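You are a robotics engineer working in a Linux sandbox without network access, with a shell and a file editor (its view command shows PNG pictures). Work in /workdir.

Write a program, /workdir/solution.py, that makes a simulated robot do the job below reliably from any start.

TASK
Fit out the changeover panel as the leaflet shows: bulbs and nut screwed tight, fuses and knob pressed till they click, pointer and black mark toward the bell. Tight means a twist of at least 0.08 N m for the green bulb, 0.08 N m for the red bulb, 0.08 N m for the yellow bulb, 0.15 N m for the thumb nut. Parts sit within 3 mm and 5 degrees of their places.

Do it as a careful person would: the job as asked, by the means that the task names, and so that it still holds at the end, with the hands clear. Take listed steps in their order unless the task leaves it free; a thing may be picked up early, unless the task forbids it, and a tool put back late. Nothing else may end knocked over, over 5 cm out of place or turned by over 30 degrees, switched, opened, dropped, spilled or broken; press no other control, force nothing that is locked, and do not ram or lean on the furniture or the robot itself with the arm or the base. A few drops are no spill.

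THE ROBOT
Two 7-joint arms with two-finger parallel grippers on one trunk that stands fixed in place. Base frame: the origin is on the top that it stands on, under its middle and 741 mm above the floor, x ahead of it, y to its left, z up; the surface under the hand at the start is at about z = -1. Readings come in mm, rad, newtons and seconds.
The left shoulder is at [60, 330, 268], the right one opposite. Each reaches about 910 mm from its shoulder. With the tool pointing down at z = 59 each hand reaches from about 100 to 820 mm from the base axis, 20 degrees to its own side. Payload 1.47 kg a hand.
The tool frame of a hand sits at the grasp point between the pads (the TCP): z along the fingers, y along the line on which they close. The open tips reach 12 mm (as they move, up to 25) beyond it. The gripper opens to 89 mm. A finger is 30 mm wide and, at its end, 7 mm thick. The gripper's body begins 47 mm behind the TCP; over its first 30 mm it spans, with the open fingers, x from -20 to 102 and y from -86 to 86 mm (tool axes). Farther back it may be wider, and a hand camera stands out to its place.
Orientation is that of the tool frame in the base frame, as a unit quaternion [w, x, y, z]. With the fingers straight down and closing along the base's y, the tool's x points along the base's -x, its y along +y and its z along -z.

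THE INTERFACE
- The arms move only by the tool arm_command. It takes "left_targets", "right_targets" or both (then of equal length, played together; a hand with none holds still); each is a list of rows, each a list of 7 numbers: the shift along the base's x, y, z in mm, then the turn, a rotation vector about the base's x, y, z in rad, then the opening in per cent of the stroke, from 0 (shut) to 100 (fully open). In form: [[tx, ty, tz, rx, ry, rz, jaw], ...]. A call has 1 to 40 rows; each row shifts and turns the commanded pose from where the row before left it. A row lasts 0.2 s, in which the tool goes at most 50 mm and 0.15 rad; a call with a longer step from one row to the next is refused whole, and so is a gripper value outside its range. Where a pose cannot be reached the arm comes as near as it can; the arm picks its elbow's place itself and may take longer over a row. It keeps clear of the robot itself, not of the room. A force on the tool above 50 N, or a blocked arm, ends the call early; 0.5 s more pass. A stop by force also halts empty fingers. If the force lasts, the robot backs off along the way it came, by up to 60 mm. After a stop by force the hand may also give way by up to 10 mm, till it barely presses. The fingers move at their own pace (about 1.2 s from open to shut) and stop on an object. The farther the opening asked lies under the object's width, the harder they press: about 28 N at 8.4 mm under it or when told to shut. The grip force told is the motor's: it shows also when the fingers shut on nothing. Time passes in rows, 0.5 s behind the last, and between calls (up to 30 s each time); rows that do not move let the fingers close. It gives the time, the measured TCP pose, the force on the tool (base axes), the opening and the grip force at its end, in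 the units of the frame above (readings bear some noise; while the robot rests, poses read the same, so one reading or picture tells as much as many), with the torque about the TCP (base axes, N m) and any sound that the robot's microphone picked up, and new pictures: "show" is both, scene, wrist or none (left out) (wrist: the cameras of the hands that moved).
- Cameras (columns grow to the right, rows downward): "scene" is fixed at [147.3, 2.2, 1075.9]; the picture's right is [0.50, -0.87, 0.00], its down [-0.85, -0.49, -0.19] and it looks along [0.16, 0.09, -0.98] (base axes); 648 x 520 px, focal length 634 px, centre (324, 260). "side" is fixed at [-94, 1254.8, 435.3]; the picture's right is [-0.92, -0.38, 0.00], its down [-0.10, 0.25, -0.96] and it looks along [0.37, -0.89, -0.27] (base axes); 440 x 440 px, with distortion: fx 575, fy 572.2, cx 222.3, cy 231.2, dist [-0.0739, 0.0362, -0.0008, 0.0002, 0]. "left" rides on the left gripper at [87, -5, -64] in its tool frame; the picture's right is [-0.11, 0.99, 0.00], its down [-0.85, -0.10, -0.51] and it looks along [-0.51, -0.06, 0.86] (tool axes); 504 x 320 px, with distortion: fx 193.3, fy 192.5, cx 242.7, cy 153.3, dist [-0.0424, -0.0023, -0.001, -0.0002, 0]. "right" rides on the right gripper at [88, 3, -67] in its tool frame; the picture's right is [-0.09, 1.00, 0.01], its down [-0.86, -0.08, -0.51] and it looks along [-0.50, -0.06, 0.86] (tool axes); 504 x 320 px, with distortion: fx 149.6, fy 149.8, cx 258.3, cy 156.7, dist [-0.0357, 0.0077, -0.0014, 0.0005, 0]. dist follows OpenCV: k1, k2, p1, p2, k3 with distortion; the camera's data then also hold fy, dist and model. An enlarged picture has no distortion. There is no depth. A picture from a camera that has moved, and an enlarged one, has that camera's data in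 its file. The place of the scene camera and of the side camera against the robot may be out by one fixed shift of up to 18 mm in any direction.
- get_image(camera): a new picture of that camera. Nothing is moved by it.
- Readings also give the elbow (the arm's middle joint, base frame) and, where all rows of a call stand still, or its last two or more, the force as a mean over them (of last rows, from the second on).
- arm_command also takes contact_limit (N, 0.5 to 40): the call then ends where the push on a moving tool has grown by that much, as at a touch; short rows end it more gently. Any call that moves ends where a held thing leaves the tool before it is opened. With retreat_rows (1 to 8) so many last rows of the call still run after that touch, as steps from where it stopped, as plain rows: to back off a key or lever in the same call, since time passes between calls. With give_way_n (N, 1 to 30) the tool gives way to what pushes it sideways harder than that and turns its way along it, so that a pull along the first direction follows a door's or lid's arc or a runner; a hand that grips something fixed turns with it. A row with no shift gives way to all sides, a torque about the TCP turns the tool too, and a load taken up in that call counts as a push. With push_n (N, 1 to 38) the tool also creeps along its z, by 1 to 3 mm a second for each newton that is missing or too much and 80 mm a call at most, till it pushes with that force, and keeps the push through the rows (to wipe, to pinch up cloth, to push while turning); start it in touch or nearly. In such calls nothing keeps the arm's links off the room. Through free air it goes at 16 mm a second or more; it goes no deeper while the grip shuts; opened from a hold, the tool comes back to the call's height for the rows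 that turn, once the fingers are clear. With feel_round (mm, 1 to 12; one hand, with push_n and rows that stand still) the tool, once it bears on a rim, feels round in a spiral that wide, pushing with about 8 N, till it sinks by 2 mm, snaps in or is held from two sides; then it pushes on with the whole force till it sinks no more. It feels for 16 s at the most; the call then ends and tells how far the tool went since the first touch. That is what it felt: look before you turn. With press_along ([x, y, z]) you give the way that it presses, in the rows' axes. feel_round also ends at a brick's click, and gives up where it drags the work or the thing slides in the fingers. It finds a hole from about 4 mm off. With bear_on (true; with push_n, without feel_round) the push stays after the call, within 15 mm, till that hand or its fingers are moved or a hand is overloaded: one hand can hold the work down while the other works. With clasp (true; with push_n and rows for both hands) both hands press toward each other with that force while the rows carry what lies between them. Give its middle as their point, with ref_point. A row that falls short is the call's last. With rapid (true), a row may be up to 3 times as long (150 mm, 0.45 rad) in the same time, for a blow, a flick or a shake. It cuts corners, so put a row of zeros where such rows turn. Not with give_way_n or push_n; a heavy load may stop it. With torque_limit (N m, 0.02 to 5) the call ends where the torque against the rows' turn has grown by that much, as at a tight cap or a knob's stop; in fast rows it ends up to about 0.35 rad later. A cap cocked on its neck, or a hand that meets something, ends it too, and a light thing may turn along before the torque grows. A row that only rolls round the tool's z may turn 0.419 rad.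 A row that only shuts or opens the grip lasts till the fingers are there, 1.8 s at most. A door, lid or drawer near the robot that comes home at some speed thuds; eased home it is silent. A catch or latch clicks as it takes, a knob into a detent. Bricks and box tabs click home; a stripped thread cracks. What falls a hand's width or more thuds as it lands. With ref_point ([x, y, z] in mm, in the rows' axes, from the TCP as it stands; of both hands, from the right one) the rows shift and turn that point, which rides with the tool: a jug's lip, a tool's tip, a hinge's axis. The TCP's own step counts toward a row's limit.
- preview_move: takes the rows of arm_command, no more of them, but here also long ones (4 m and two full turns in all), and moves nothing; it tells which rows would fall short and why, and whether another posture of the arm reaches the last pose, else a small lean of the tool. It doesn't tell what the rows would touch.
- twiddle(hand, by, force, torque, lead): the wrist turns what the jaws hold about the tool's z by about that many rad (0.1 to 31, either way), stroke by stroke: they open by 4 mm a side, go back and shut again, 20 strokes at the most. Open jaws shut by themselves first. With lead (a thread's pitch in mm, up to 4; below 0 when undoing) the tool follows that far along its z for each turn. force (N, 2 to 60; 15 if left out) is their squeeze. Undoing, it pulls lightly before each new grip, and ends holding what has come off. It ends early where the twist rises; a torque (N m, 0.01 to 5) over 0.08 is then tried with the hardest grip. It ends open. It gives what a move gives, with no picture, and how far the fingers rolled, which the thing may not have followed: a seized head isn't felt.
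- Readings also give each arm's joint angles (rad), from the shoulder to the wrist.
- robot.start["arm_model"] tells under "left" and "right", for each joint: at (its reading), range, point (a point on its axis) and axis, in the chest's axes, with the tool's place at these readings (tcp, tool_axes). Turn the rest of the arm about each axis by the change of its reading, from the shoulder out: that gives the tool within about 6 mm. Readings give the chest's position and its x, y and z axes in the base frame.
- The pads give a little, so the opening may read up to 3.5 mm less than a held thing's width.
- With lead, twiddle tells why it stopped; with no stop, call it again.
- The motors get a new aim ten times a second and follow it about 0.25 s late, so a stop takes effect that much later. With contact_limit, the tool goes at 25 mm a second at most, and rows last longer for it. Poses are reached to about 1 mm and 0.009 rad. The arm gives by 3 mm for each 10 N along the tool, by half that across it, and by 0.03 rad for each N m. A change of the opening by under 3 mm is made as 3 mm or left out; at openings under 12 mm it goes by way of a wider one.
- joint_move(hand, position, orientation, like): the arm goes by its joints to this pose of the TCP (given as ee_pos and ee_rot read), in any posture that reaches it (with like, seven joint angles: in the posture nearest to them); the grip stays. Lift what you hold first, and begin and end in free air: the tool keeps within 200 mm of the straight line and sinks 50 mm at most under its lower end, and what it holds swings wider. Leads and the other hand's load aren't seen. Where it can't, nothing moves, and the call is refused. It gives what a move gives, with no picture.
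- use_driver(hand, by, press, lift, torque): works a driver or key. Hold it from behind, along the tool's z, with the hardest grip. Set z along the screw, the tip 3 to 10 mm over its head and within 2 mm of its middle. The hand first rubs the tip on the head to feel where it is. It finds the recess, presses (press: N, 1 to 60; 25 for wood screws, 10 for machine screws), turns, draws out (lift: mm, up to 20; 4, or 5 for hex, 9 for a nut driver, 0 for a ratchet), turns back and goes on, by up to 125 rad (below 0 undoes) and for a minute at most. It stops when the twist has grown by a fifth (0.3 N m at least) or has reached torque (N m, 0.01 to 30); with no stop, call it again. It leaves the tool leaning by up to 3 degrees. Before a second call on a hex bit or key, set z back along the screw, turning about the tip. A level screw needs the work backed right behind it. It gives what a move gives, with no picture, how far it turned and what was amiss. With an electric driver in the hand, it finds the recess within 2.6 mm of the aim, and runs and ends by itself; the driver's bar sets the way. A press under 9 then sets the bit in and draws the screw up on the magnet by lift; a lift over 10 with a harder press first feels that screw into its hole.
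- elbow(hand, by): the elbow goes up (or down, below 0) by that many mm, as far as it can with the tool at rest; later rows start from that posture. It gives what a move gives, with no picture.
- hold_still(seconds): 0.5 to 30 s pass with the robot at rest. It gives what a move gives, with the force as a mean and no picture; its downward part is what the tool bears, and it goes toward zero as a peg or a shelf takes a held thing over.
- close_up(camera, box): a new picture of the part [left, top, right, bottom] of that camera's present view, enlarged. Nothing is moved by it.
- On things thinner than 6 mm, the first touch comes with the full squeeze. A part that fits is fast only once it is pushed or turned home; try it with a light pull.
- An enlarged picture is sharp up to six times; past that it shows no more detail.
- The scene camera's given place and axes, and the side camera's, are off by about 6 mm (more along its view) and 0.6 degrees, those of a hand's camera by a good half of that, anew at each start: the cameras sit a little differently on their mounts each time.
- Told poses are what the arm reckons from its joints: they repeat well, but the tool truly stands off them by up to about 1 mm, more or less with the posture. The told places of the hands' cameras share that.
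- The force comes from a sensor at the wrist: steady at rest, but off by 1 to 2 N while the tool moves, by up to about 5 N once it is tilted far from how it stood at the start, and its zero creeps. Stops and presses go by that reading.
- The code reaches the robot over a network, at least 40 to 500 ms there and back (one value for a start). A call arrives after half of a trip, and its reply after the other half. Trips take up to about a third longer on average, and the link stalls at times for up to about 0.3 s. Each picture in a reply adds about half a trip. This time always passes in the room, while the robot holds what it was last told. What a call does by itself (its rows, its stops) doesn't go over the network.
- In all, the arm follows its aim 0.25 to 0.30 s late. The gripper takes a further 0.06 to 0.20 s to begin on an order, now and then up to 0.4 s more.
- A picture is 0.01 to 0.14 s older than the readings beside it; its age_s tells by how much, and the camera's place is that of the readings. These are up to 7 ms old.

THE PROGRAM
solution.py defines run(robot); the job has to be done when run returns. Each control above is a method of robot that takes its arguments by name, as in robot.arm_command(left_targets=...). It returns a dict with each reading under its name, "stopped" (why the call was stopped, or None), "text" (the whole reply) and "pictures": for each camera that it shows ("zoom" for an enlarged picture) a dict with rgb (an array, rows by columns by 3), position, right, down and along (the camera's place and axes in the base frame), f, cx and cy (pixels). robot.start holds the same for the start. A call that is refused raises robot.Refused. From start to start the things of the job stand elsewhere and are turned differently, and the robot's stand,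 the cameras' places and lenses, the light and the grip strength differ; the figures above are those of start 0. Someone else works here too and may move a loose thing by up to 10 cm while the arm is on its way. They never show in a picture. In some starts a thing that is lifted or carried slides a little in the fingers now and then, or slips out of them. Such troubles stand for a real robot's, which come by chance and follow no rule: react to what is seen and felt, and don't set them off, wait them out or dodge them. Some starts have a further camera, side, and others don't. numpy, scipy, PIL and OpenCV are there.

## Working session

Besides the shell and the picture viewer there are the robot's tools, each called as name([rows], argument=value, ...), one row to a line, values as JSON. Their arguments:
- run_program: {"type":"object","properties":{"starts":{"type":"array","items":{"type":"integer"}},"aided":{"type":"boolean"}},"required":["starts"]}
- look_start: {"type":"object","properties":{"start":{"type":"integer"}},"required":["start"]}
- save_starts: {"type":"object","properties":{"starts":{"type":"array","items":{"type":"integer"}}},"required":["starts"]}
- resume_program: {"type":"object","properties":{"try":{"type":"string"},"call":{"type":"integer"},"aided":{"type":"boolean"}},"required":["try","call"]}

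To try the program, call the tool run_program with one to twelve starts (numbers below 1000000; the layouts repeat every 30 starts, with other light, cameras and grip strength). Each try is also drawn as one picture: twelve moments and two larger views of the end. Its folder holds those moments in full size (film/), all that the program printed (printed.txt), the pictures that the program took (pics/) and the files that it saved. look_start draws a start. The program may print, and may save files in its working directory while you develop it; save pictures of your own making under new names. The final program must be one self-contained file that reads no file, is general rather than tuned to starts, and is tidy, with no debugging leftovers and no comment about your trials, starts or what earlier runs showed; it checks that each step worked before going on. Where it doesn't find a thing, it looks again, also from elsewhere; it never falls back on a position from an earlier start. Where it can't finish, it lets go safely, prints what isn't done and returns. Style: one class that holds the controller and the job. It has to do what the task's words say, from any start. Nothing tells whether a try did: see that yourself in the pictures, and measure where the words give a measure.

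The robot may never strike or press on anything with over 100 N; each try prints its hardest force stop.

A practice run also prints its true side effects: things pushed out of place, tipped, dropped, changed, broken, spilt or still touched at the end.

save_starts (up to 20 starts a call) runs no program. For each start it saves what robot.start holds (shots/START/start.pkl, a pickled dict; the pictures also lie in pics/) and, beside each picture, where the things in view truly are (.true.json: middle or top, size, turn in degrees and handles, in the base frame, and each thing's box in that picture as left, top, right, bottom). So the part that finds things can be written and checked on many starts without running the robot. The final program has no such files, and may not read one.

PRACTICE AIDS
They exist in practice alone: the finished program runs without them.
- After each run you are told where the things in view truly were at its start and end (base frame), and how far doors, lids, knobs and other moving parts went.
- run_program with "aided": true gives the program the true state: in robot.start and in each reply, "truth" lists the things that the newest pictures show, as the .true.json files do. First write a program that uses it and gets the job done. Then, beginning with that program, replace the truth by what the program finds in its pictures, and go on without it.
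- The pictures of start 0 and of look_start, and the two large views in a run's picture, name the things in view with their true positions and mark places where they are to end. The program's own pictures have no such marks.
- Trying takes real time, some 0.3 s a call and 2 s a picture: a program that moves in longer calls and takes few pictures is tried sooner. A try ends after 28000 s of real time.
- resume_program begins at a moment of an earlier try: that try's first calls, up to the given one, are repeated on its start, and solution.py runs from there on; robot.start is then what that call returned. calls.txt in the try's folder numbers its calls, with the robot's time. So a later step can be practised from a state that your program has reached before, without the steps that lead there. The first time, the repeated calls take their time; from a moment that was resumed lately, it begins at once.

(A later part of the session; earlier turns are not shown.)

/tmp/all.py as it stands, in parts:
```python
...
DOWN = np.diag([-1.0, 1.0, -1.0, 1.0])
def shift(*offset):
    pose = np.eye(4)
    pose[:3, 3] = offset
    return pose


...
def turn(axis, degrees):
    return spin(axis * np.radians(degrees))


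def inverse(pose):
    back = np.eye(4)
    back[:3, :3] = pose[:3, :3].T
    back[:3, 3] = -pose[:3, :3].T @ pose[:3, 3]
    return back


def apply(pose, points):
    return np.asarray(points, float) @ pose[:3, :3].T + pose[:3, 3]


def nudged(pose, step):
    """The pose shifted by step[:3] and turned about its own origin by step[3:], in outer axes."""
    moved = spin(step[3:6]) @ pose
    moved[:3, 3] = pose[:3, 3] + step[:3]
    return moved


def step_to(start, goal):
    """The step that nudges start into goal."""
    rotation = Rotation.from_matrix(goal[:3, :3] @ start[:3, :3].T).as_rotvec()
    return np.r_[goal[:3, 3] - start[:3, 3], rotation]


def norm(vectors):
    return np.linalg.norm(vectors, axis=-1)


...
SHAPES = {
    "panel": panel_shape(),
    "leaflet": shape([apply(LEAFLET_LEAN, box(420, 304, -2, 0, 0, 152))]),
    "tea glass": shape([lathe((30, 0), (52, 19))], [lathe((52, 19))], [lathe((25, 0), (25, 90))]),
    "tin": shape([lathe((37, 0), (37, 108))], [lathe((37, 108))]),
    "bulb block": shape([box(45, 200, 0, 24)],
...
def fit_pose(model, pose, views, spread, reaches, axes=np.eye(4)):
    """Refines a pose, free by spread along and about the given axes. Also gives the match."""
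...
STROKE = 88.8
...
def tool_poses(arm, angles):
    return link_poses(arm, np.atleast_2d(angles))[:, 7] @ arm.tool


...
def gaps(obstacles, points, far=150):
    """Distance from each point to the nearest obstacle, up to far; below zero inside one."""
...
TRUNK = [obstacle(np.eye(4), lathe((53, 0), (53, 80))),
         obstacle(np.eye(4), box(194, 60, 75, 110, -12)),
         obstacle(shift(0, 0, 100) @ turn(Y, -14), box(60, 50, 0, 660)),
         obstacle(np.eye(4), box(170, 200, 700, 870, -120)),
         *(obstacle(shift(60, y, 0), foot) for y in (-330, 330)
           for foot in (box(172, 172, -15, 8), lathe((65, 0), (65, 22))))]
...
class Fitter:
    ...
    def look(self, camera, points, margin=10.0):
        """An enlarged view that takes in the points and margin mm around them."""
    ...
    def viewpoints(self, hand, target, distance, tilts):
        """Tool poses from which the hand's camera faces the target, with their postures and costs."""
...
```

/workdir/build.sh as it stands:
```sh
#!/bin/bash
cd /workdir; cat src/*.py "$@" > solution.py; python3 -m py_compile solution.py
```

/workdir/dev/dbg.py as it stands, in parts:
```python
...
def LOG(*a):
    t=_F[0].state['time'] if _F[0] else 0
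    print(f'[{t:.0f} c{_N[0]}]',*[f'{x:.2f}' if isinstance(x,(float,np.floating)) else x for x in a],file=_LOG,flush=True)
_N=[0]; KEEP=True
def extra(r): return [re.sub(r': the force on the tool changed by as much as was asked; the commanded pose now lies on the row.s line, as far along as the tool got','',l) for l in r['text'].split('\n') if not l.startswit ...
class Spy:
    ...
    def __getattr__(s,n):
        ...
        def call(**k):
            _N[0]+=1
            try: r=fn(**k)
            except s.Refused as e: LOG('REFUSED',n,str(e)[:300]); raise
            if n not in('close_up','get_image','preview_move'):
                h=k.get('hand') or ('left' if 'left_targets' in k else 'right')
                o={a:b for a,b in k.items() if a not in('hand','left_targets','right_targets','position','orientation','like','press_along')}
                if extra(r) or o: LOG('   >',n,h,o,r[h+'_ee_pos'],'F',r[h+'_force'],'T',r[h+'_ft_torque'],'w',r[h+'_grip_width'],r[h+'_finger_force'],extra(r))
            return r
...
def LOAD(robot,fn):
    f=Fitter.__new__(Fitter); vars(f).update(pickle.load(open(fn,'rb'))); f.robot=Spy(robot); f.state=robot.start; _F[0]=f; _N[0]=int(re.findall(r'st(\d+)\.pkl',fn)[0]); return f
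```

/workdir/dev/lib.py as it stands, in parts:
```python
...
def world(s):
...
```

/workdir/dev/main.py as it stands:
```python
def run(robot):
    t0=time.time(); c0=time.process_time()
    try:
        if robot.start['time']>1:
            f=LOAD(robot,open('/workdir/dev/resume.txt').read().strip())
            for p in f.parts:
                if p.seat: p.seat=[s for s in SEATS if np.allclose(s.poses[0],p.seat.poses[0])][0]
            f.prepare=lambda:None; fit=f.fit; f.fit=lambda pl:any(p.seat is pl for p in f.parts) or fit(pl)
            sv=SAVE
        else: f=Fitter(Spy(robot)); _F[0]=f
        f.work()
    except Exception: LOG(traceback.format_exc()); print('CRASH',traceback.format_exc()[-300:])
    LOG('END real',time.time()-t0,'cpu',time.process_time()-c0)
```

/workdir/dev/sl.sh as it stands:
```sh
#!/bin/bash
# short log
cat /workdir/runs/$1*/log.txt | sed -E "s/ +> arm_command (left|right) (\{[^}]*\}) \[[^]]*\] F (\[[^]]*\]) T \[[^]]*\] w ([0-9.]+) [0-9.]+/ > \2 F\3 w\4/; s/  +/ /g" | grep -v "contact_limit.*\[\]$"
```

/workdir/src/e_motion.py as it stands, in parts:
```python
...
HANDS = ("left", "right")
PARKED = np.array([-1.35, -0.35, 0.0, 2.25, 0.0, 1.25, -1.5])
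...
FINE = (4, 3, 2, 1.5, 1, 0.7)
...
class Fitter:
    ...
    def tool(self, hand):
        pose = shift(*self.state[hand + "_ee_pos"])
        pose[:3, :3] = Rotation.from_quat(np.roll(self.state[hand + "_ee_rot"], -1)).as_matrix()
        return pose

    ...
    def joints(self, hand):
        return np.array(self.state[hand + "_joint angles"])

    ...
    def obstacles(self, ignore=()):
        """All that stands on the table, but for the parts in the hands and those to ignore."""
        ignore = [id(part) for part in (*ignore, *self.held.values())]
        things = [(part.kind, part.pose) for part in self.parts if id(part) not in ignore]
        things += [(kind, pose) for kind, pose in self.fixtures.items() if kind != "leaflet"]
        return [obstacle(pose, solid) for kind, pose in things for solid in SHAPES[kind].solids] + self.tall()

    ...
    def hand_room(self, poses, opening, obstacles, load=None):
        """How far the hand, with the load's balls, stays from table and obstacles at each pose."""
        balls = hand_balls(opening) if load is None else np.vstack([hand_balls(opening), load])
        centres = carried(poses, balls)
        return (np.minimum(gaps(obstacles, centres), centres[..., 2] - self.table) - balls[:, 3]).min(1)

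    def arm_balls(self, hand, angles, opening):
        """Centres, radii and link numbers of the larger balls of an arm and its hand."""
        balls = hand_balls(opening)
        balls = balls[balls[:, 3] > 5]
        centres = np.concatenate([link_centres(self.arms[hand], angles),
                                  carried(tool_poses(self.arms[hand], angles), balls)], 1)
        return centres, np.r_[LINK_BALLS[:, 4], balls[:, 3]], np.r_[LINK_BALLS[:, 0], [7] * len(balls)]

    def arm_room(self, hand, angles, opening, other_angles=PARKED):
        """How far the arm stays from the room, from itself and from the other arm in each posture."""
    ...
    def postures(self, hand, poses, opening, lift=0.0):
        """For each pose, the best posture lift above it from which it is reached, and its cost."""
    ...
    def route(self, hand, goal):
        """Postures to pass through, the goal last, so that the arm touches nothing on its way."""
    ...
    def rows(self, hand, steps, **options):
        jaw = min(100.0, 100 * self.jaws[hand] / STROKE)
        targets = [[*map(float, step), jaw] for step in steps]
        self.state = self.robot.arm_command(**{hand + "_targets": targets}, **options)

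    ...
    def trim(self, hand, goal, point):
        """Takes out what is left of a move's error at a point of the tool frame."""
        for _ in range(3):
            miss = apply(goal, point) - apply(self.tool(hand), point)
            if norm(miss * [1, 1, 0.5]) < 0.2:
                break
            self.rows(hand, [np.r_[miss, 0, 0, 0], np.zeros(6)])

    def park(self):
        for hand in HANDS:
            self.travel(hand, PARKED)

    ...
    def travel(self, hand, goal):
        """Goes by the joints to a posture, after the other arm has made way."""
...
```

```bash
cd /workdir && head -26 runs/016_start3/log.txt | cut -c1-200; grep -c . runs/016_start3/log.txt; grep -B0 "REFUSED" runs/016_start3/log.txt | cut -c1-400; grep -h "REFUSED" runs/015_*/log.txt | cut -c1-500 | sort | uniq -c | sort -rn | head -5
```

```text
[71 c32] start [ 0.11  0.9  -0.28 -2.    0.08 -6.51] [0. 0. 0. 0. 0. 0. 0.]
[72 c33] still [ 0.11  0.7   0.02 -2.08 -1.92 -6.51] [0. 0. 0. 0. 0. 0. 0.]
[73 c34] still [ 0.11  0.8  -0.08 -2.08 -1.92 -6.51] [0. 0. 0. 0. 0. 0. 0.]
[75 c35] still [ 0.11  0.8  -0.08 -2.08 -1.92 -6.51] [0. 0. 0. 0. 0. 0. 0.]
[76 c36] 0 0.3 [ 0.11  0.8  -0.08 -2.08 -1.92 -6.51] [0. 0. 0. 0. 0. 0. 0.]
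[77 c37] 0 0.3 [ 0.51 -0.1  -0.08 -2.08 -1.92 -6.51] [ 2.  3.  0. -3.  0.  0.  0.]
[79 c38] 0 0.3 [ 0.41 -0.1  -0.08 -2.08 -1.92 -6.51] [ 2.  3.  0. -3.  0.  0.  0.]
[80 c39] 0 0.3 [ 1.51  0.7   0.02 -2.08 -1.92 -6.51] [ 0.  3. -2. -3.  0.  0. -4.]
[81 c40] 0 0.3 [ 1.41  0.7   0.02 -2.08 -1.92 -6.51] [ 0.  3. -2. -3.  0.  0. -2.]
[82 c41] 0 -0.3 [ 1.41  0.7   0.02 -2.08 -1.92 -6.51] [ 0.  3.  0. -3.  0.  0. -2.]
[84 c42] 0 -0.3 [ 1.41  0.7   0.02 -2.08 -1.92 -6.51] [ 0.  3.  0. -3.  0.  0. -2.]
[85 c43] 0 -0.3 [ 0.61 -0.1   0.02 -2.08 -1.92 -6.51] [ 2.  3.  2. -3.  0.  0.  0.]
[86 c44] 0 -0.3 [ 0.61 -0.1   0.02 -2.08 -1.92 -6.51] [ 2.  3.  0. -3.  0.  0.  0.]
[88 c45] 0 -0.3 [-0.09  0.6  -0.08 -2.08 -1.92 -6.51] [0. 0. 2. 0. 0. 0. 0.]
[89 c46] 1 0.3 [ 0.01  0.6  -0.08 -2.08 -1.92 -6.51] [0. 0. 2. 0. 0. 0. 0.]
[90 c47] 1 0.3 [ 0.01  0.6  -0.08 -2.08 -1.92 -6.51] [0. 0. 2. 0. 0. 0. 0.]
[92 c48] 1 0.3 [ 0.01  0.6  -0.08 -2.08 -1.92 -6.51] [0. 0. 2. 0. 0. 0. 0.]
[93 c49] 1 0.3 [ 0.31  2.2  -0.18 -2.08 -1.92 -6.51] [-2. -4.  0.  4. -1.  0. -2.]
[94 c50] 1 0.3 [ 0.21  2.1  -0.18 -2.08 -1.92 -6.51] [-2. -4.  0.  4. -1.  0. -2.]
[96 c51] 1 -0.3 [ 0.21  2.1  -0.18 -2.08 -1.92 -6.51] [-2. -4.  0.  4. -1.  0. -2.]
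[97 c52] 1 -0.3 [-0.19  0.5  -0.08 -2.08 -1.92 -6.51] [0. 0. 2. 0. 0. 0. 0.]
[98 c53] 1 -0.3 [-0.19  0.6  -0.08 -2.08 -1.92 -6.51] [0. 0. 2. 0. 0. 0. 0.]
[100 c54] 1 -0.3 [-0.19  0.6  -0.08 -2.08 -1.92 -6.51] [0. 0. 2. 0. 0. 0. 0.]
[101 c55] 1 -0.3 [-0.19  0.6  -0.08 -2.08 -1.92 -6.51] [0. 0. 2. 0. 0. 0. 0.]
[107 c55] dq 4.24 j6 len 552 dev 104 sink 0 room 43 dt 5.9 off 0.02
[110 c55] dq 2.03 j6 len 113 dev 17 sink 3 room 43 dt 3.4 off 0.00
69
[155 c55] dq 1.80 j0 len 591 dev 117 sink 0 room 7 REFUSED
--
[192 c55] dq 2.58 j6 len 299 dev 33 sink 0 room 13 REFUSED
      1 [86 c41] REFUSED joint_move it found no way there; nothing moved
      1 [489 c231] REFUSED joint_move it found no way there; nothing moved
      1 [427 c202] REFUSED joint_move it found no way there; nothing moved
      1 [364 c173] REFUSED joint_move it found no way there; nothing moved
      1 [304 c146] REFUSED joint_move it found no way there; nothing moved
```

```bash
cd /workdir && dev/sl.sh 015_start7 | cut -c1-200 | grep -v "found\|^ \[" | sed -n '/PLAN knob/,$p' | head -60
```

```text
[365 c202] PLAN knob right True 1.05 12 30 0.06 [ 348.29 -509.27 -6.31] [ 283.84 -176.61 46.55]
[370 c205] refit knob 0.76 [ 0.43 0.52 -0.04 -0.05 -0.1 0.03]
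[375 c208] refit knob 0.77 [-0.01 -0.02 0.06 -0.08 -0.21 -0.08]
[380 c212] gripped 12.00 12 22.00 [ 0. -0.2 0.3]
[381 c214] hold knob 0.62 [ 0.1 0.03 -0.15 0.02 -0.17 0.03] 12.00
[381 c214] SLID knob 0.63 [ 0.94 0.03 -0.84 0.11 1.39 0.14] 12.00
[387 c217] hold knob 0.69 [-0.11 -0.03 0.08 0.04 -0.38 0.02] 12.00
[387 c218] panel 0.86 [ 1.3 -0.35 -0.43] [-0.08 -0.04 0.28]
[392 c223] > {'push_n': 5} F[0.0, -1.2, 4.9] w12.00 []
[395 c223] sunk knob [-0.04 1.18 13.12 0.07 -0.06 -0.35]
[396 c225] hold knob 0.69 [-0.11 -0.04 0.07 0.02 -0.32 -0.04] 12.00
[396 c226] panel 0.87 [-0.15 0.1 -0.06] [-0.13 0.03 -0.04]
[401 c231] > {'push_n': 5} F[-2.3, -1.7, 6.4] w12.00 []
[404 c231] sunk knob [-0.04 -0.72 11.15 0.16 -0.05 -0.16]
[404 c232] > {'push_n': 5, 'feel_round': 3} F[0.1, 0.1, 1.4] w12.00 ['the right tool went since the first touch: [-0.7, -0.5, -8.9]', 'stopped in row 12 (right hand): it sank and bears again, or is he
[408 c232] sunk knob [-0. -1.12 2.46 0.93 0.66 0.2 ]
[420 c238] panel 0.84 [-1.45 -0.06 0.08] [-0.11 0.02 -0.16]
[420 c239] inspect knob 0.73 [ 0.14 -0.37 -0.34 -2.14 0.04 0.66]
[424 c242] > {'contact_limit': 3} F[-0.1, 0.0, 0.7] w0.00 ['stopped in row 6 (left hand)']
[426 c242] touch 0.78
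[426 c243] > {'push_n': 12} F[-2.1, 3.8, 10.8] w0.00 []
[428 c243] pressed 0.48
[428 c244] > {'push_n': 22} F[-4.7, 9.9, 21.7] w0.00 []
[431 c244] pressed 0.28
[431 c245] > {'push_n': 30} F[-6.6, 14.4, 30.5] w0.00 []
[433 c245] pressed 0.18
[433 c246] > {'push_n': 38} F[-8.2, 18.9, 37.9] w0.00 ['heard: snap']
[435 c246] pressed -0.72
[441 c250] inspect knob 0.73 [ 0.48 -0.02 -0.25 -1.85 -0.16 3. ]
[441 c250] SETBACK knob it does not sit squarely in its place
[445 c260] SAVED 260
[445 c260] search [ 200. -390. 3.75] right -0.03 [('knob', None)]
[467 c263] search [200. 420. 3.75] left -0.03 [('knob', None)]
[475 c267] search [110. 0. 3.75] left -0.03 [('knob', None)]
[480 c270] search [260. 600. 3.75] left -0.03 [('knob', None)]
[487 c274] search [350. -90. 3.75] right -0.03 [('knob', None)]
[498 c279] search [350. 180. 3.75] left -0.03 [('knob', None)]
[512 c285] search [ 170. -570. 3.75] right -0.03 [('knob', None)]
[521 c290] search [ 410. -300. 3.75] right -0.03 [('knob', None)]
[526 c293] search [ 170. -180. 3.75] right -0.03 [('knob', None)]
[533 c297] search [140. 180. 3.75] left -0.03 [('knob', None)]
[542 c301] search [410. 390. 3.75] left -0.02 [('knob', None)]
[547 c304] search [470. 30. 3.75] left -0.02 [('knob', None)]
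[555 c308] search [ 380. -540. 3.75] right -0.03 [('knob', None)]
[567 c314] search [560. 270. 3.75] right 0.00 [('knob', None)]
[576 c319] search [440. 600. 3.75] left -0.02 [('knob', None)]
[588 c325] search [ 50. 510. 3.75] left -0.03 [('knob', None)]
[592 c328] search [ 530. -150. 3.75] right -0.02 [('knob', None)]
[600 c332] search [-40. 90. 3.75] right 0.00 [('knob', None)]
[604 c335] search [ 20. -480. 3.75] right -0.02 [('knob', None)]
[611 c338] search [ -10. -180. 3.75] left 0.02 [('knob', None)]
[620 c342] search [ 560. -360. 3.75] right -0.02 [('knob', None)]
[630 c346] search [620. 270. 3.75] right 0.00 [('knob', None)]
[639 c350] search [ 590. -210. 3.75] right -0.01 [('knob', None)]
[650 c354] search [560. 450. 3.75] left 0.00 [('knob', None)]
[659 c358] search [ 530. -540. 3.75] right -0.02 [('knob', None)]
[668 c362] search [-40. -60. 3.75] left -0.01 [('knob', None)]
[676 c366] search [ 20. -630. 3.75] right -0.03 [('knob', None)]
[685 c370] search [590. 630. 3.75] left 0.00 [('knob', None)]
[693 c374] SETBACK knob the part is nowhere to be seen
```

```bash
cd /workdir && cat > dev/e8.py <<'EOF'
def run(robot):
    f=LOAD(robot,'/workdir/runs/015_start3/st29.pkl'); h='left'; arm=f.arms[h]; P=f.fixtures['panel']
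    for at,yaw in (((60,10,100),90),((-60,-30,100),150)):
        pose=P@shift(*at)@turn(Z,yaw)@DOWN
        q=f.postures(h,pose[None],STROKE,0)[0][0]; f.travel(h,q); aim=tool_poses(arm,q)[0]
        spot=apply(P,[*at[:2],30])
        def rep(tag):
            v=f.look(h,spot,80); p,m=fit_pose(SHAPES['panel'],P,[v],[3,3,3,0.01,0.01,0.02],FINE)
            LOG(tag,'meas-aim',step_to(aim,f.tool(h))*[1,1,1,1e3,1e3,1e3],'panel',apply(p@inverse(P),spot)-spot,(f.joints(h)-q0)*1e3)
        q0=f.joints(h); rep('start')
        f.rows(h,np.zeros((2,6))); rep('still')
        for ax in (0,1,2):
            for d in [0.4]*6:
                f.rows(h,[np.eye(6)[ax]*d,np.zeros(6)]); aim=nudged(aim,np.eye(6)[ax]*d); rep(f'{ax}')
EOF
./build.sh dev/dbg.py dev/e8.py; ls runs/015_start3 | head -30
```

```text
calls.txt
film
film.png
log.txt
pics
printed.txt
solution.py
st104.pkl
st133.pkl
st162.pkl
st189.pkl
st218.pkl
st29.pkl
st75.pkl
v0029_survey.jpg
v0033_refit.jpg
v0036_refit.jpg
v0042_hold.jpg
v0045_hold.jpg
v0046_panel.jpg
v0053_hold.jpg
v0054_panel.jpg
v0065_panel.jpg
v0066_inspect.jpg
v0075_inspect.jpg
v0078_refit.jpg
v0081_refit.jpg
v0087_hold.jpg
v0104_survey.jpg
v0107_refit.jpg
```

resume_program(try="015_start3", call=29)

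```text
start 3: the program ran to its end; ended at 146 s after 81 calls; force stops 0; side effects: none; picture: runs/017_start3/film.png
truly, at the start (base frame, mm): changeover panel middle [296.0, 135.0, 32.0], turned -95.0 degrees; switch cover middle [292.0, -224.0, 14.0], turned 31.0 degrees; bell gong middle [376.0, -266.0, 9.0], turned -91.0 degrees; green bulb middle [441.0, 36.0, 13.0], turned -95.0 degrees; red bulb middle [520.0, 433.0, 13.0], turned 15.0 degrees; yellow bulb middle [470.0, 170.0, 13.0], turned -116.0 degrees; porcelain fuse middle [359.0, 549.0, 10.0], turned 160.0 degrees; porcelain fuse middle [479.0, 318.0, 10.0], turned -83.0 degrees; porcelain fuse middle [92.0, 220.0, 10.0], turned -67.0 degrees; pointer knob middle [446.0, -21.0, 10.0], turned -33.0 degrees; thumb nut middle [190.0, -210.0, 6.0], turned -79.0 degrees; leaflet middle [624.0, 98.0, 132.0], turned -93.0 degrees; grooved block middle [336.0, 468.0, 9.0], turned -102.0 degrees; bulb block middle [332.0, 376.0, 11.0], turned -105.0 degrees; istikan tea glass middle [659.0, 539.0, 45.0], turned -93.0 degrees; blue-rimmed tea saucer middle [659.0, 539.0, 9.0], turned -106.0 degrees
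truly, at the end (base frame, mm): changeover panel middle [296.0, 135.0, 32.0], turned -95.0 degrees; switch cover middle [292.0, -224.0, 14.0], turned 31.0 degrees; bell gong middle [376.0, -266.0, 9.0], turned -91.0 degrees; green bulb middle [441.0, 36.0, 13.0], turned -95.0 degrees; red bulb middle [520.0, 433.0, 13.0], turned 15.0 degrees; yellow bulb middle [470.0, 170.0, 13.0], turned -116.0 degrees; porcelain fuse middle [359.0, 549.0, 10.0], turned 160.0 degrees; porcelain fuse middle [479.0, 318.0, 10.0], turned -83.0 degrees; porcelain fuse middle [92.0, 220.0, 10.0], turned -67.0 degrees; pointer knob middle [446.0, -21.0, 10.0], turned -33.0 degrees; thumb nut middle [190.0, -210.0, 6.0], turned -79.0 degrees; bulb block middle [332.0, 376.0, 11.0], turned -105.0 degrees; grooved block middle [336.0, 468.0, 9.0], turned -102.0 degrees; leaflet middle [624.0, 98.0, 132.0], turned -93.0 degrees
```

```bash
cd /workdir && cat runs/017_start3/log.txt | sed -E 's/ +/ /g' | cut -c1-200
```

```text
[69 c32] start meas-aim [-0.49 -0.5 -0.18 6.08 1.75 -4.51] panel [-0.68 -0.84 -0.04] [0. 0. 0. 0. 0. 0. 0.]
[71 c34] still meas-aim [ 0.11 -0.1 0.02 4.08 1.84 -0.52] panel [-0.15 -0.61 0.14] [-2. 0. 0. 0. 2. 0. 0.]
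[73 c36] 0 meas-aim [-0.29 -0.1 0.02 4.08 1.84 -0.52] panel [-0.15 -0.6 0.14] [-2. 0. 0. 0. 2. 0. 0.]
[75 c38] 0 meas-aim [ 0.01 0.4 -0.08 4.08 1.84 -0.52] panel [-0.16 -0.78 0.07] [-3. 0. -1. 0. 2. 0. -4.]
[76 c40] 0 meas-aim [ 0.21 -0.2 -0.18 4.08 1.84 -0.52] panel [-0.22 -0.63 0.02] [-3. 4. -1. -3. 2. 0. -4.]
[78 c42] 0 meas-aim [-0.19 -0.1 -0.18 4.08 1.84 -0.52] panel [-0.21 -0.54 0.01] [-3. 4. -1. -3. 2. 0. -4.]
[80 c44] 0 meas-aim [ 0.21 0.5 0.12 4.08 1.84 -0.52] panel [-0.2 -0.59 0.35] [-3. 4. -3. -3. 2. 0. -7.]
[82 c46] 0 meas-aim [-0.29 0.4 0.12 4.08 1.84 -0.52] panel [-0.29 -0.68 0.33] [-3. 4. -3. -3. 2. 0. -7.]
[84 c48] 1 meas-aim [-0.29 -0. 0.12 4.08 1.84 -0.52] panel [-0.3 -0.68 0.34] [-3. 4. -3. -3. 2. 0. -7.]
[86 c50] 1 meas-aim [-0.29 -0.4 0.12 4.08 1.84 -0.52] panel [-0.29 -0.69 0.34] [-3. 4. -3. -3. 2. 0. -7.]
[88 c52] 1 meas-aim [ 0.41 -0.2 -0.08 4.08 1.84 -0.52] panel [-0.35 -0.75 0.17] [-5. 4. -5. -3. 2. -2. -9.]
[90 c54] 1 meas-aim [-0.09 0.2 -0.28 4.08 1.84 -0.52] panel [-0.16 -0.7 -0.03] [-5. 0. -5. 0. 0. -2. -9.]
[92 c56] 1 meas-aim [-0.09 -0.2 -0.28 4.08 1.84 -0.52] panel [-0.16 -0.69 -0.02] [-5. 0. -5. 0. 0. -2. -9.]
[94 c58] 1 meas-aim [-0.09 -0.6 -0.28 4.08 1.84 -0.52] panel [-0.17 -0.69 -0.01] [-5. 0. -5. 0. 0. -2. -9.]
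[96 c60] 2 meas-aim [-0.09 -0.6 -0.68 4.08 1.84 -0.52] panel [-0.16 -0.68 -0.01] [-5. 0. -5. 0. 0. -2. -9.]
[98 c62] 2 meas-aim [ 0.51 -0. -0.08 4.08 1.84 -0.52] panel [-0.3 -0.72 0.05] [ -7. -1. -5. 0. 0. 1. -11.]
[100 c64] 2 meas-aim [ 0.41 -0. -0.58 4.08 1.84 -0.52] panel [-0.4 -0.74 -0.04] [ -7. -1. -5. 0. 0. 1. -11.]
[102 c66] 2 meas-aim [ 0.61 0.1 0.22 4.08 1.84 -0.52] panel [-0.22 -0.65 0.19] [ -7. -5. -5. -2. 0. 5. -11.]
[104 c68] 2 meas-aim [ 0.51 0.1 -0.28 4.08 1.84 -0.52] panel [-0.28 -0.67 0.11] [ -7. -5. -5. -2. 0. 5. -11.]
[106 c70] 2 meas-aim [ 0.51 0.1 0.22 4.08 1.84 -0.52] panel [-0.34 -0.64 0. ] [-9. -7. -5. -2. -2. 8. -9.]
[108 c72] start meas-aim [-0.2 0.44 0.02 2.7 -0.84 6.35] panel [ 0.27 0.03 -0.06] [0. 0. 0. 0. 0. 0. 0.]
[110 c74] still meas-aim [-0.1 0.04 0.22 0.93 -1.77 1.88] panel [ 0.36 -0.31 0.09] [ 2. 2. -2. -2. -2. 2. -2.]
[112 c76] 0 meas-aim [-0.5 0.04 0.22 0.93 -1.77 1.88] panel [ 0.37 -0.3 0.08] [ 2. 2. -2. -2. -2. 2. -2.]
[114 c78] 0 meas-aim [-0.9 0.04 0.22 0.93 -1.77 1.88] panel [ 0.37 -0.3 0.08] [ 2. 2. -2. -2. -2. 2. -2.]
[116 c80] 0 meas-aim [ 0.3 -0.26 -0.08 0.93 -1.77 1.88] panel [ 0.52 -0.48 -0.17] [ 0. 9. -2. -5. -4. -2. -4.]
[118 c82] 0 meas-aim [-0.2 -0.26 -0.08 0.93 -1.77 1.88] panel [ 0.43 -0.49 -0.15] [ 0. 9. -2. -5. -4. -2. -4.]
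[120 c84] 0 meas-aim [-0.6 -0.26 -0.08 0.93 -1.77 1.88] panel [ 0.43 -0.49 -0.15] [ 0. 9. -2. -5. -4. -2. -4.]
[122 c86] 0 meas-aim [ 0.2 -0.16 -0.08 0.93 -1.77 1.88] panel [ 0.33 -0.36 -0.01] [-3. 16. -4. -9. -5. -5. -4.]
[124 c88] 1 meas-aim [ 0.1 -0.46 -0.08 0.93 -1.77 1.88] panel [ 0.24 -0.27 0.02] [-3. 16. -4. -9. -5. -5. -4.]
[126 c90] 1 meas-aim [-0.4 -0.36 -0.48 0.93 -1.77 1.88] panel [ 0.41 -0.51 -0.35] [-2. 11. -4. -5. -5. -3. -6.]
[128 c92] 1 meas-aim [ 0.5 -0.06 -0.38 0.93 -1.77 1.88] panel [ 0.58 -0.46 -0.24] [-5. 13. -5. -7. -7. -5. -9.]
[130 c94] 1 meas-aim [ 0.4 -0.46 -0.38 0.93 -1.77 1.88] panel [ 0.47 -0.51 -0.21] [-5. 13. -5. -7. -7. -5. -9.]
[132 c96] 1 meas-aim [-0.4 0.04 -0.38 0.93 -1.77 1.88] panel [ 0.34 -0.38 -0.15] [-5. 7. -7. -4. -7. -3. -9.]
[134 c98] 1 meas-aim [-0.4 -0.46 -0.38 0.93 -1.77 1.88] panel [ 0.33 -0.45 -0.17] [-5. 7. -7. -4. -7. -3. -9.]
[136 c100] 2 meas-aim [ 0.6 0.34 0.32 0.93 -1.77 1.88] panel [ 0.57 -0.27 -0.09] [ -7. 6. -11. -5. -11. 2. -13.]
[138 c102] 2 meas-aim [ 0.5 0.34 -0.18 0.93 -1.77 1.88] panel [ 0.48 -0.28 -0.17] [ -7. 6. -9. -5. -11. 2. -13.]
[140 c104] 2 meas-aim [ 0.5 0.34 -0.58 0.93 -1.77 1.88] panel [ 0.49 -0.28 -0.17] [ -7. 6. -9. -5. -11. 2. -13.]
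[142 c106] 2 meas-aim [ 0.4 0.34 -0.08 0.93 -1.77 1.88] panel [ 0.38 -0.3 -0.2 ] [ -7. 2. -11. -7. -11. 5. -13.]
[144 c108] 2 meas-aim [ 0.3 0.34 -0.48 0.93 -1.77 1.88] panel [ 0.27 -0.3 -0.21] [ -7. 2. -11. -7. -11. 5. -13.]
[146 c110] 2 meas-aim [ 0.4 0.24 0.42 0.93 -1.77 1.88] panel [ 0.37 -0.39 0.06] [ -7. -1. -11. -9. -11. 11. -11.]
```

```bash
cd /workdir
dev/sl.sh 015_start1 | cut -c1-200 | grep -v "found\|^ \[\|calib" | grep -B6 -A2 REFUSED | head -40;  dev/sl.sh 015_start3 | cut -c1-200 | grep -v "found\|^ \[\|calib" | grep -B6 -A2 REFUSED | head -20; grep -n "^4[01] " runs/015_start1/calls.txt | cut -c1-400; sed -n 38,44p runs/015_start1/calls.txt | cut -c1-400
```

```text
40:40 86.2 s close_up
41:41 87.6 s arm_command
38 84.8 s arm_command
39 86.2 s arm_command
40 86.2 s close_up
41 87.6 s arm_command
42 88.8 s joint_move
43 91.2 s arm_command
44 93.4 s arm_command
```

```bash
cd /workdir && cat runs/015_start1/log.txt | grep -v "found [a-z]* \(None\|green\|red\|yellow\|block\)\|^ \[\|calib" | grep -B6 -A2 REFUSED | sed -E 's/ +/ /g' | cut -c1-200| head -24;  cat runs/015_start3/log.txt | grep "SETB\|REFUS" | head; head -40 runs/015_start1/calls.txt | tail -12
```

```text
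[47 c28] PLAN fuse right True 2.23 40 58 24.90 [195.84 -75.91 5.25] [301.16 -30.93 24.28]
[76 c31] refit fuse 0.85 [ 0.29 -0.68 0.2 -0.1 0.07 0.03]
[78 c33] > arm_command right {'contact_limit': 5} [177.1, -34.8, 24.3] F [-0.6, 0.4, 0.2] T [-0.02, -0.09, 0.03] w 58.00 0.10 []
[80 c34] refit fuse 0.82 [ 0.59 -0.34 -0.34 -0.3 -0.28 0.31]
[85 c38] gripped 40.00 40 22.90 [-0.7 0.4 0.4]
[86 c40] hold fuse 0.89 [-0.04 -0.19 -0.02 0.05 -0.11 -0.12] 40.00
[86 c41] REFUSED joint_move it found no way there; nothing moved
[86 c41] SETBACK fuse it found no way there; nothing moved
[89 c44] > arm_command right {'contact_limit': 5} [177.5, -36.7, 53.7] F [-0.5, 0.7, -0.2] T [-0.04, -0.07, 0.03] w 40.00 22.70 []
--
[129 c60] refit fuse 0.84 [ 0.5 -0.52 0.36 -0.17 -0.18 -0.14]
[130 c62] > arm_command right {'contact_limit': 5} [177.6, -36.0, 24.3] F [-0.5, 0.5, 0.7] T [-0.01, -0.07, 0.02] w 58.00 0.20 []
[132 c63] refit fuse 0.45 [ 0.01 0.14 0.12 -0.02 -0.11 0.14]
[132 c63] SETBACK fuse it no longer lies where it did
[139 c75] SAVED 75
[139 c75] PLAN fuse right True 3.28 40 58 26.12 [63.4 56.88 5.64] [301.16 -30.93 24.28]
[139 c76] REFUSED joint_move it found no way there; nothing moved
[139 c76] SETBACK fuse it found no way there; nothing moved
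[139 c85] SAVED 85
[139 c85] PLAN fuse right True 3.28 40 58 26.12 [63.41 56.88 5.64] [301.16 -30.93 24.28]
[139 c86] REFUSED joint_move it found no way there; nothing moved
[139 c86] SETBACK fuse it found no way there; nothing moved
[139 c95] SAVED 95
[139 c95] PLAN fuse right True 3.26 40 58 26.11 [63.41 56.88 5.64] [301.16 -30.93 24.28]
[182 c88] REFUSED joint_move it found no way there; nothing moved
[182 c88] SETBACK fuse it found no way there; nothing moved
[242 c117] REFUSED joint_move it found no way there; nothing moved
[242 c117] SETBACK fuse it found no way there; nothing moved
[304 c146] REFUSED joint_move it found no way there; nothing moved
[304 c146] SETBACK fuse it found no way there; nothing moved
[364 c173] REFUSED joint_move it found no way there; nothing moved
[364 c173] SETBACK fuse it found no way there; nothing moved
[427 c202] REFUSED joint_move it found no way there; nothing moved
[427 c202] SETBACK fuse it found no way there; nothing moved
29 74.9 s joint_move
30 76.5 s arm_command
31 76.5 s close_up
32 77.8 s arm_command
33 80.1 s arm_command
34 80.2 s close_up
35 81.2 s arm_command
36 82.2 s arm_command
37 83.2 s arm_command
38 84.8 s arm_command
39 86.2 s arm_command
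40 86.2 s close_up
```

```bash
cd /workdir && python3 - <<'EOF'
s=open('dev/dbg.py').read()
s=s.replace("except s.Refused as e: LOG('REFUSED',n,str(e)[:300]); raise","except s.Refused as e: _N[0]-=1; LOG('REFUSED',n,str(e)[:300]); raise")
open('dev/dbg.py','w').write(s)
EOF
cat > dev/e9.py <<'EOF'
def run(robot):
    f=LOAD(robot,'/workdir/runs/015_start3/st29.pkl'); rng=np.random.default_rng(2); data=[]
    for h in HANDS:
        arm=f.arms[h]; f.park(); n=0
        while n<110:
            P=np.array([shift(rng.uniform(20,300),arm.side*rng.uniform(-200,600),rng.uniform(80,170))@turn(Z,rng.uniform(0,360))@turn(Y,rng.uniform(-35,62))@DOWN for _ in range(20)])
            Q,C=f.postures(h,P,STROKE)
            for p,q,c in zip(P,Q,C):
                if c==np.inf: continue
                a=f.joints(h); path=np.linspace(a,q,40); T=tool_poses(arm,path)
                ob=[o for o in f.obstacles() if not any(o is t for t in TRUNK)]
                if f.hand_room(T,STROKE,ob).min()<20: continue
                r=min(f.arm_room(h,path,STROKE).min(),f.hand_room(T,STROKE,TRUNK).min())
                if r<0 or (r>38 and rng.random()<.9): continue
                t=f.state['time']
                try:
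                    f.state=robot.joint_move(hand=h,position=p[:3,3].tolist(),orientation=np.roll(Rotation.from_matrix(p[:3,:3]).as_quat(),1).tolist(),like=q.tolist()); res=f"off {np.abs(f.joints(h)-q).max():.2f} {extra(f.state)}"
                except robot.Refused as e: res='REFUSED '+str(e)
                n+=1; data.append((h,a,q,f.joints(h),f.joints(HANDS[h=='left']),res)); pickle.dump(data,open('data.pkl','wb'))
                LOG(h,r,res)
EOF
./build.sh dev/dbg.py dev/e9.py
```

```text
(no output)
```

resume_program(try="015_start3", call=29)

```text
start 3: the simulator could not run this start; take another
```

```bash
cd /workdir; ls runs | tail -3; ls runs/018* ; tail -5 runs/018*/log.txt
```

```text
016_start3
017_start3
018_start3
data.pkl
log.txt
pics
printed.txt
solution.py
[736 c31] right 8.63 off 0.10 []
[739 c31] right 8.75 off 0.01 []
[742 c31] right 4.38 off 0.11 []
[746 c31] right 3.93 off 0.00 []
[750 c31] right 0.31 off 0.05 []
```

```bash
cd /workdir && cat >> dev/dbg.py <<'EOF'
import threading,os
CAP_REAL,CAP_SIM=2700,2200
_T0=time.time()
def _kill(): LOG('WATCHDOG'); os._exit(0)
_W=threading.Timer(CAP_REAL+120,_kill); _W.daemon=True; _W.start()
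class Cap(BaseException): pass
EOF
python3 - <<'EOF'
s=open('/workdir/dev/dbg.py').read()
s=s.replace("            _N[0]+=1\n","            if time.time()-_T0>CAP_REAL or (_F[0] and _F[0].state['time']>CAP_SIM): raise Cap()\n            _N[0]+=1\n")
open('/workdir/dev/dbg.py','w').write(s)
s=open('/workdir/dev/main.py').read()
s=s.replace("except Exception:","except (Exception,Cap):")
open('/workdir/dev/main.py','w').write(s)
EOF
cat > /tmp/an.py <<'EOF'
exec(open('dev/lib.py').read())
D=pickle.load(open('runs/018_start3/data.pkl','rb')); f=world(3); print(len(D))
rows=[]
for h,a,q,got,oth,res in D:
    path=np.linspace(a,q,40); c,r,l=f.arm_balls(h,path,STROKE); o=f.arm_balls(HANDS[h=='left'],oth,STROKE)[0]
    def apart(m,t,tc): return (norm(c[:,m,None]-tc[:,None,t])-r[m,None]-r[t]).min((1,2))
    comp=[(gaps(TRUNK[:4],c[:,(l>1)&(l<7)])-r[(l>1)&(l<7)]).min(1),(gaps(TRUNK[:4],c[:,l==7])-r[l==7]).min(1),apart((l>4)&(l<7),l<3,c),apart(l==7,l<3,c),apart(l==7,(l>2)&(l<6),c),apart(l>2,r>20,o)]
    comp=np.array(comp); rows.append((comp.min(1),comp[:,-1],comp[:,0],res))
print('arm-mast hand-mast wrist-base hand-base hand-fore other')
for m,e,s,res in rows:
    if 'REF' in res or '[]' not in res: print(m.round(),e.round(),s.round(),res[:90])
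ok=np.array([m for m,e,s,res in rows if 'REF' not in res]); oke=np.array([e for m,e,s,res in rows if 'REF' not in res])
for k in range(6): print(k,np.sort(ok[:,k])[:14].round(),np.sort(oke[:,k])[:10].round())
print(sorted(float(res.split()[1]) for m,e,s,res in rows if 'off' in res)[::-1][:40])
EOF
timeout 300 python3 /tmp/an.py
```

```text
186
arm-mast hand-mast wrist-base hand-base hand-fore other
[49. 36. 49.  7. 33. 95.] [ 72.  76.  49.   7.  33. 336.] [100.  49. 160. 295.  33.  95.] REFUSED it found no way there; nothing moved
[ 24. 100.   7.  14.  33. 240.] [100. 100.   7.  18.  33. 461.] [100. 100.  97. 173.  33. 375.] REFUSED it found no way there; nothing moved
[ 35. 100.  36.   7.  33. 256.] [ 66. 100.  36.   7.  33. 276.] [100. 100.  52.  50.  33. 281.] REFUSED it found no way there; nothing moved
[ 50.  17.  43.   9.  33. 224.] [100. 100.  43.   9.  33. 345.] [ 50.  23.  90. 164.  33. 224.] REFUSED it found no way there; nothing moved
[100.  43.  84.  12.  33.  58.] [100. 100.  84.  12.  33. 374.] [100.  43. 171. 318.  33.  58.] REFUSED it found no way there; nothing moved
[100. 100.  61.  18.  33. 225.] [100. 100.  61.  18.  33. 541.] [100. 100. 133. 215.  33. 225.] REFUSED it found no way there; nothing moved
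[ 32.  11.  61.   2.  33. 280.] [100. 100.  81.   2.  33. 295.] [ 86.  28.  61.  59.  33. 344.] REFUSED it found no way there; nothing moved
[51. 85. 15. 57. 33. 34.] [100. 100.  15.  57.  33. 268.] [ 51.  85. 199. 306.  33.  34.] REFUSED it found no way there; nothing moved
[ 44. 100.  68.   8.  33. 307.] [ 44. 100.  81.   8.  33. 307.] [100. 100.  68.  20.  33. 394.] REFUSED it found no way there; nothing moved
[ 80.  24.  72.   8.  33. 226.] [100. 100.  72.   8.  33. 276.] [100.  24. 131. 183.  33. 226.] REFUSED it found no way there; nothing moved
[100.  24. 124.   6.  32. 225.] [100. 100. 124.   6.  32. 333.] [100.  24. 131. 183.  33. 226.] REFUSED it found no way there; nothing moved
[100. 100.  42. 137.  33.   8.] [100. 100. 212. 381.  33.   8.] [100. 100.  42. 137.  33. 405.] REFUSED it found no way there; nothing moved
[ 97. 100.  33.   3.  33. 284.] [100. 100.  72.   3.  33. 284.] [100. 100.  33. 142.  33. 382.] REFUSED it found no way there; nothing moved
[100. 100.  27.  24.  33.  75.] [100. 100.  27.  24.  33. 316.] [100. 100. 203. 413.  33.  75.] REFUSED it found no way there; nothing moved
[100. 100.  29.  19.  33. 309.] [100. 100.  29.  19.  33. 309.] [100. 100.  38.  89.  33. 330.] REFUSED it found no way there; nothing moved
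0 [ 5. 12. 18. 19. 20. 20. 21. 21. 21. 21. 21. 24. 27. 27.] [ 5. 19. 20. 21. 21. 27. 29. 31. 31. 32.]
1 [2. 2. 2. 4. 4. 6. 6. 6. 6. 7. 7. 7. 9. 9.] [ 2.  4.  6.  7.  7.  7.  9. 11. 12. 17.]
2 [25. 25. 28. 29. 29. 29. 30. 30. 30. 31. 33. 34. 35. 36.] [25. 28. 29. 30. 30. 33. 34. 36. 36. 38.]
3 [ 8.  9. 12. 13. 14. 20. 20. 21. 22. 22. 23. 25. 26. 26.] [13. 16. 20. 21. 22. 26. 26. 27. 27. 31.]
4 [33. 33. 33. 33. 33. 33. 33. 33. 33. 33. 33. 33. 33. 33.] [33. 33. 33. 33. 33. 33. 33. 33. 33. 33.]
5 [11. 11. 16. 16. 17. 18. 18. 23. 24. 27. 27. 27. 28. 28.] [11. 18. 24. 27. 27. 29. 30. 30. 33. 34.]
[0.34, 0.26, 0.25, 0.23, 0.22, 0.2, 0.17, 0.16, 0.15, 0.14, 0.11, 0.1, 0.1, 0.1, 0.1, 0.1, 0.09, 0.09, 0.09, 0.09, 0.09, 0.09, 0.08, 0.08, 0.08, 0.08, 0.08, 0.07, 0.07, 0.07, 0.07, 0.07, 0.07, 0.06, 0.06, 0.06, 0.06, 0.06, 0.05, 0.05]
```

```bash
cd /workdir && grep -n -B4 -A6 "joint_move.*force\|joint_move.*stopped" runs/015_start7/log.txt | sed -E 's/ +/ /g' | cut -c1-330 | head -30; grep -c "leant" runs/015_start*/log.txt;  grep -h "leant" runs/015_start*/log.txt | cut -c1-300 | head
```

```text
213-[841 c449] search [ 50. 510. 3.75] left -0.03 [('knob', None)]
214-[847 c452] search [ 530. -150. 3.75] right -0.02 [('knob', None)]
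215-[854 c456] search [-40. 90. 3.75] right 0.00 [('knob', None)]
216-[859 c459] search [ 20. -480. 3.75] right -0.02 [('knob', None)]
217:[859 c460] > joint_move right {} [217.7, -464.5, 94.1] F [-0.5, 0.7, 1.3] T [-0.15, -0.14, 0.1] w 88.30 0.10 ['stops so far: 1, the hardest at 67 N', 'stopped (right hand): the force on the tool passed its limit at 67 N (the readings are from after the stop); the commanded pose is now the measured one']
218-[863 c460] SETBACK knob the right arm was stopped: stopped (right hand): the force on the tool passed its limit at 67 N (the readings are from after the stop); the commanded pose is now the measured one
219-[863 c461] > joint_move right {} [141.9, -692.7, 276.8] F [-0.3, 0.1, -0.4] T [-0.01, -0.02, 0.06] w 88.30 0.10 ['stops so far: 1, the hardest at 67 N']
220-[866 c470] found nut None 1.62 [ 504.39 -369.35 0.77]
221-[866 c470] found bulb block None 1.60 [274.32 161.34 5.82]
222-[866 c470] found grooved block None 1.60 [220.91 256.13 3.05]
223-[866 c470] found bulb red 1.56 [462.1 39.32 7.88]
runs/015_start0/log.txt:0
runs/015_start1/log.txt:0
runs/015_start3/log.txt:0
runs/015_start7/log.txt:0
```

```bash
cd /workdir && sed -n 452,463p runs/015_start7/calls.txt; ls runs/015_start7 | grep "045\|046"; ls runs/015_start7/pics | tail -3; cat > /tmp/an.py <<'EOF'
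exec(open('dev/lib.py').read())
f=world(7); st=pickle.load(open(sorted(glob.glob('runs/015_start7/st*.pkl'),key=lambda s:int(re.findall(r'st(\d+)\.pkl',s)[0]))[0],'rb'))
print(sorted(glob.glob('runs/015_start7/st*.pkl')))
vars(f).update(st)
h='right'; arm=f.arms[h]
def vp(spot):
    ch=[(cost+0.3*pose[2,0],posture) for d in (250,320) for pose,posture,cost in zip(*f.viewpoints(h,np.array(spot),d,(-30,-10,10,30)))]
    return min(ch,key=lambda c:c[0])[1]
a=vp([-40,90,3.75]); b=vp([20,-480,3.75]); print(a,b)
f.state=dict(f.state); f.state['right_joint angles']=a; f.state['left_joint angles']=PARKED
print(f.route(h,b)); path=np.linspace(a,b,12); print(tool_poses(arm,path)[:,:3,3]); print(f.arm_room(h,path,STROKE))
EOF
timeout 300 python3 /tmp/an.py
```

```text
452 846.9 s close_up
453 850.1 s joint_move
454 853.4 s joint_move
455 854.5 s arm_command
456 854.7 s close_up
457 858.1 s joint_move
458 859.3 s arm_command
459 859.4 s close_up
460 863.1 s joint_move
461 866.2 s joint_move
462 866.4 s close_up
463 866.8 s close_up
v0452_search.jpg
v0456_search.jpg
v0459_search.jpg
w0452_search.pkl
w0456_search.pkl
w0459_search.pkl
903_zoom.png
904_zoom.json
904_zoom.png
['runs/015_start7/st106.pkl', 'runs/015_start7/st150.pkl', 'runs/015_start7/st173.pkl', 'runs/015_start7/st260.pkl', 'runs/015_start7/st29.pkl', 'runs/015_start7/st384.pkl', 'runs/015_start7/st470.pkl', 'runs/015_start7/st594.pkl', 'runs/015_start7/st69.pkl', 'runs/015_start7/st719.pkl']
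[1.15 0.19 0.01 2.14 0.54 1.1  0.84] [-1.75  0.14 -0.    2.17 -0.    1.35 -0.  ]
[array([-1.75,  0.14, -0.  ,  2.17, -0.  ,  1.35, -0.  ])]
[[ 145.12  100.74  124.84]
 [ 253.6    52.58  123.16]
 [ 343.39  -21.99  121.73]
 [ 408.27 -116.66  120.57]
 [ 444.03 -223.7   119.72]
 [ 448.74 -334.58  119.22]
 [ 422.87 -440.66  119.08]
 [ 369.27 -533.77  119.34]
 [ 292.87 -606.94  120.02]
 [ 200.3  -654.84  121.15]
 [  99.37 -674.23  122.75]
 [  -1.57 -664.17  124.84]]
[43.07 43.06 43.05 43.05 43.04 43.03 43.03 43.02 43.01 43.   43.   42.99]
```

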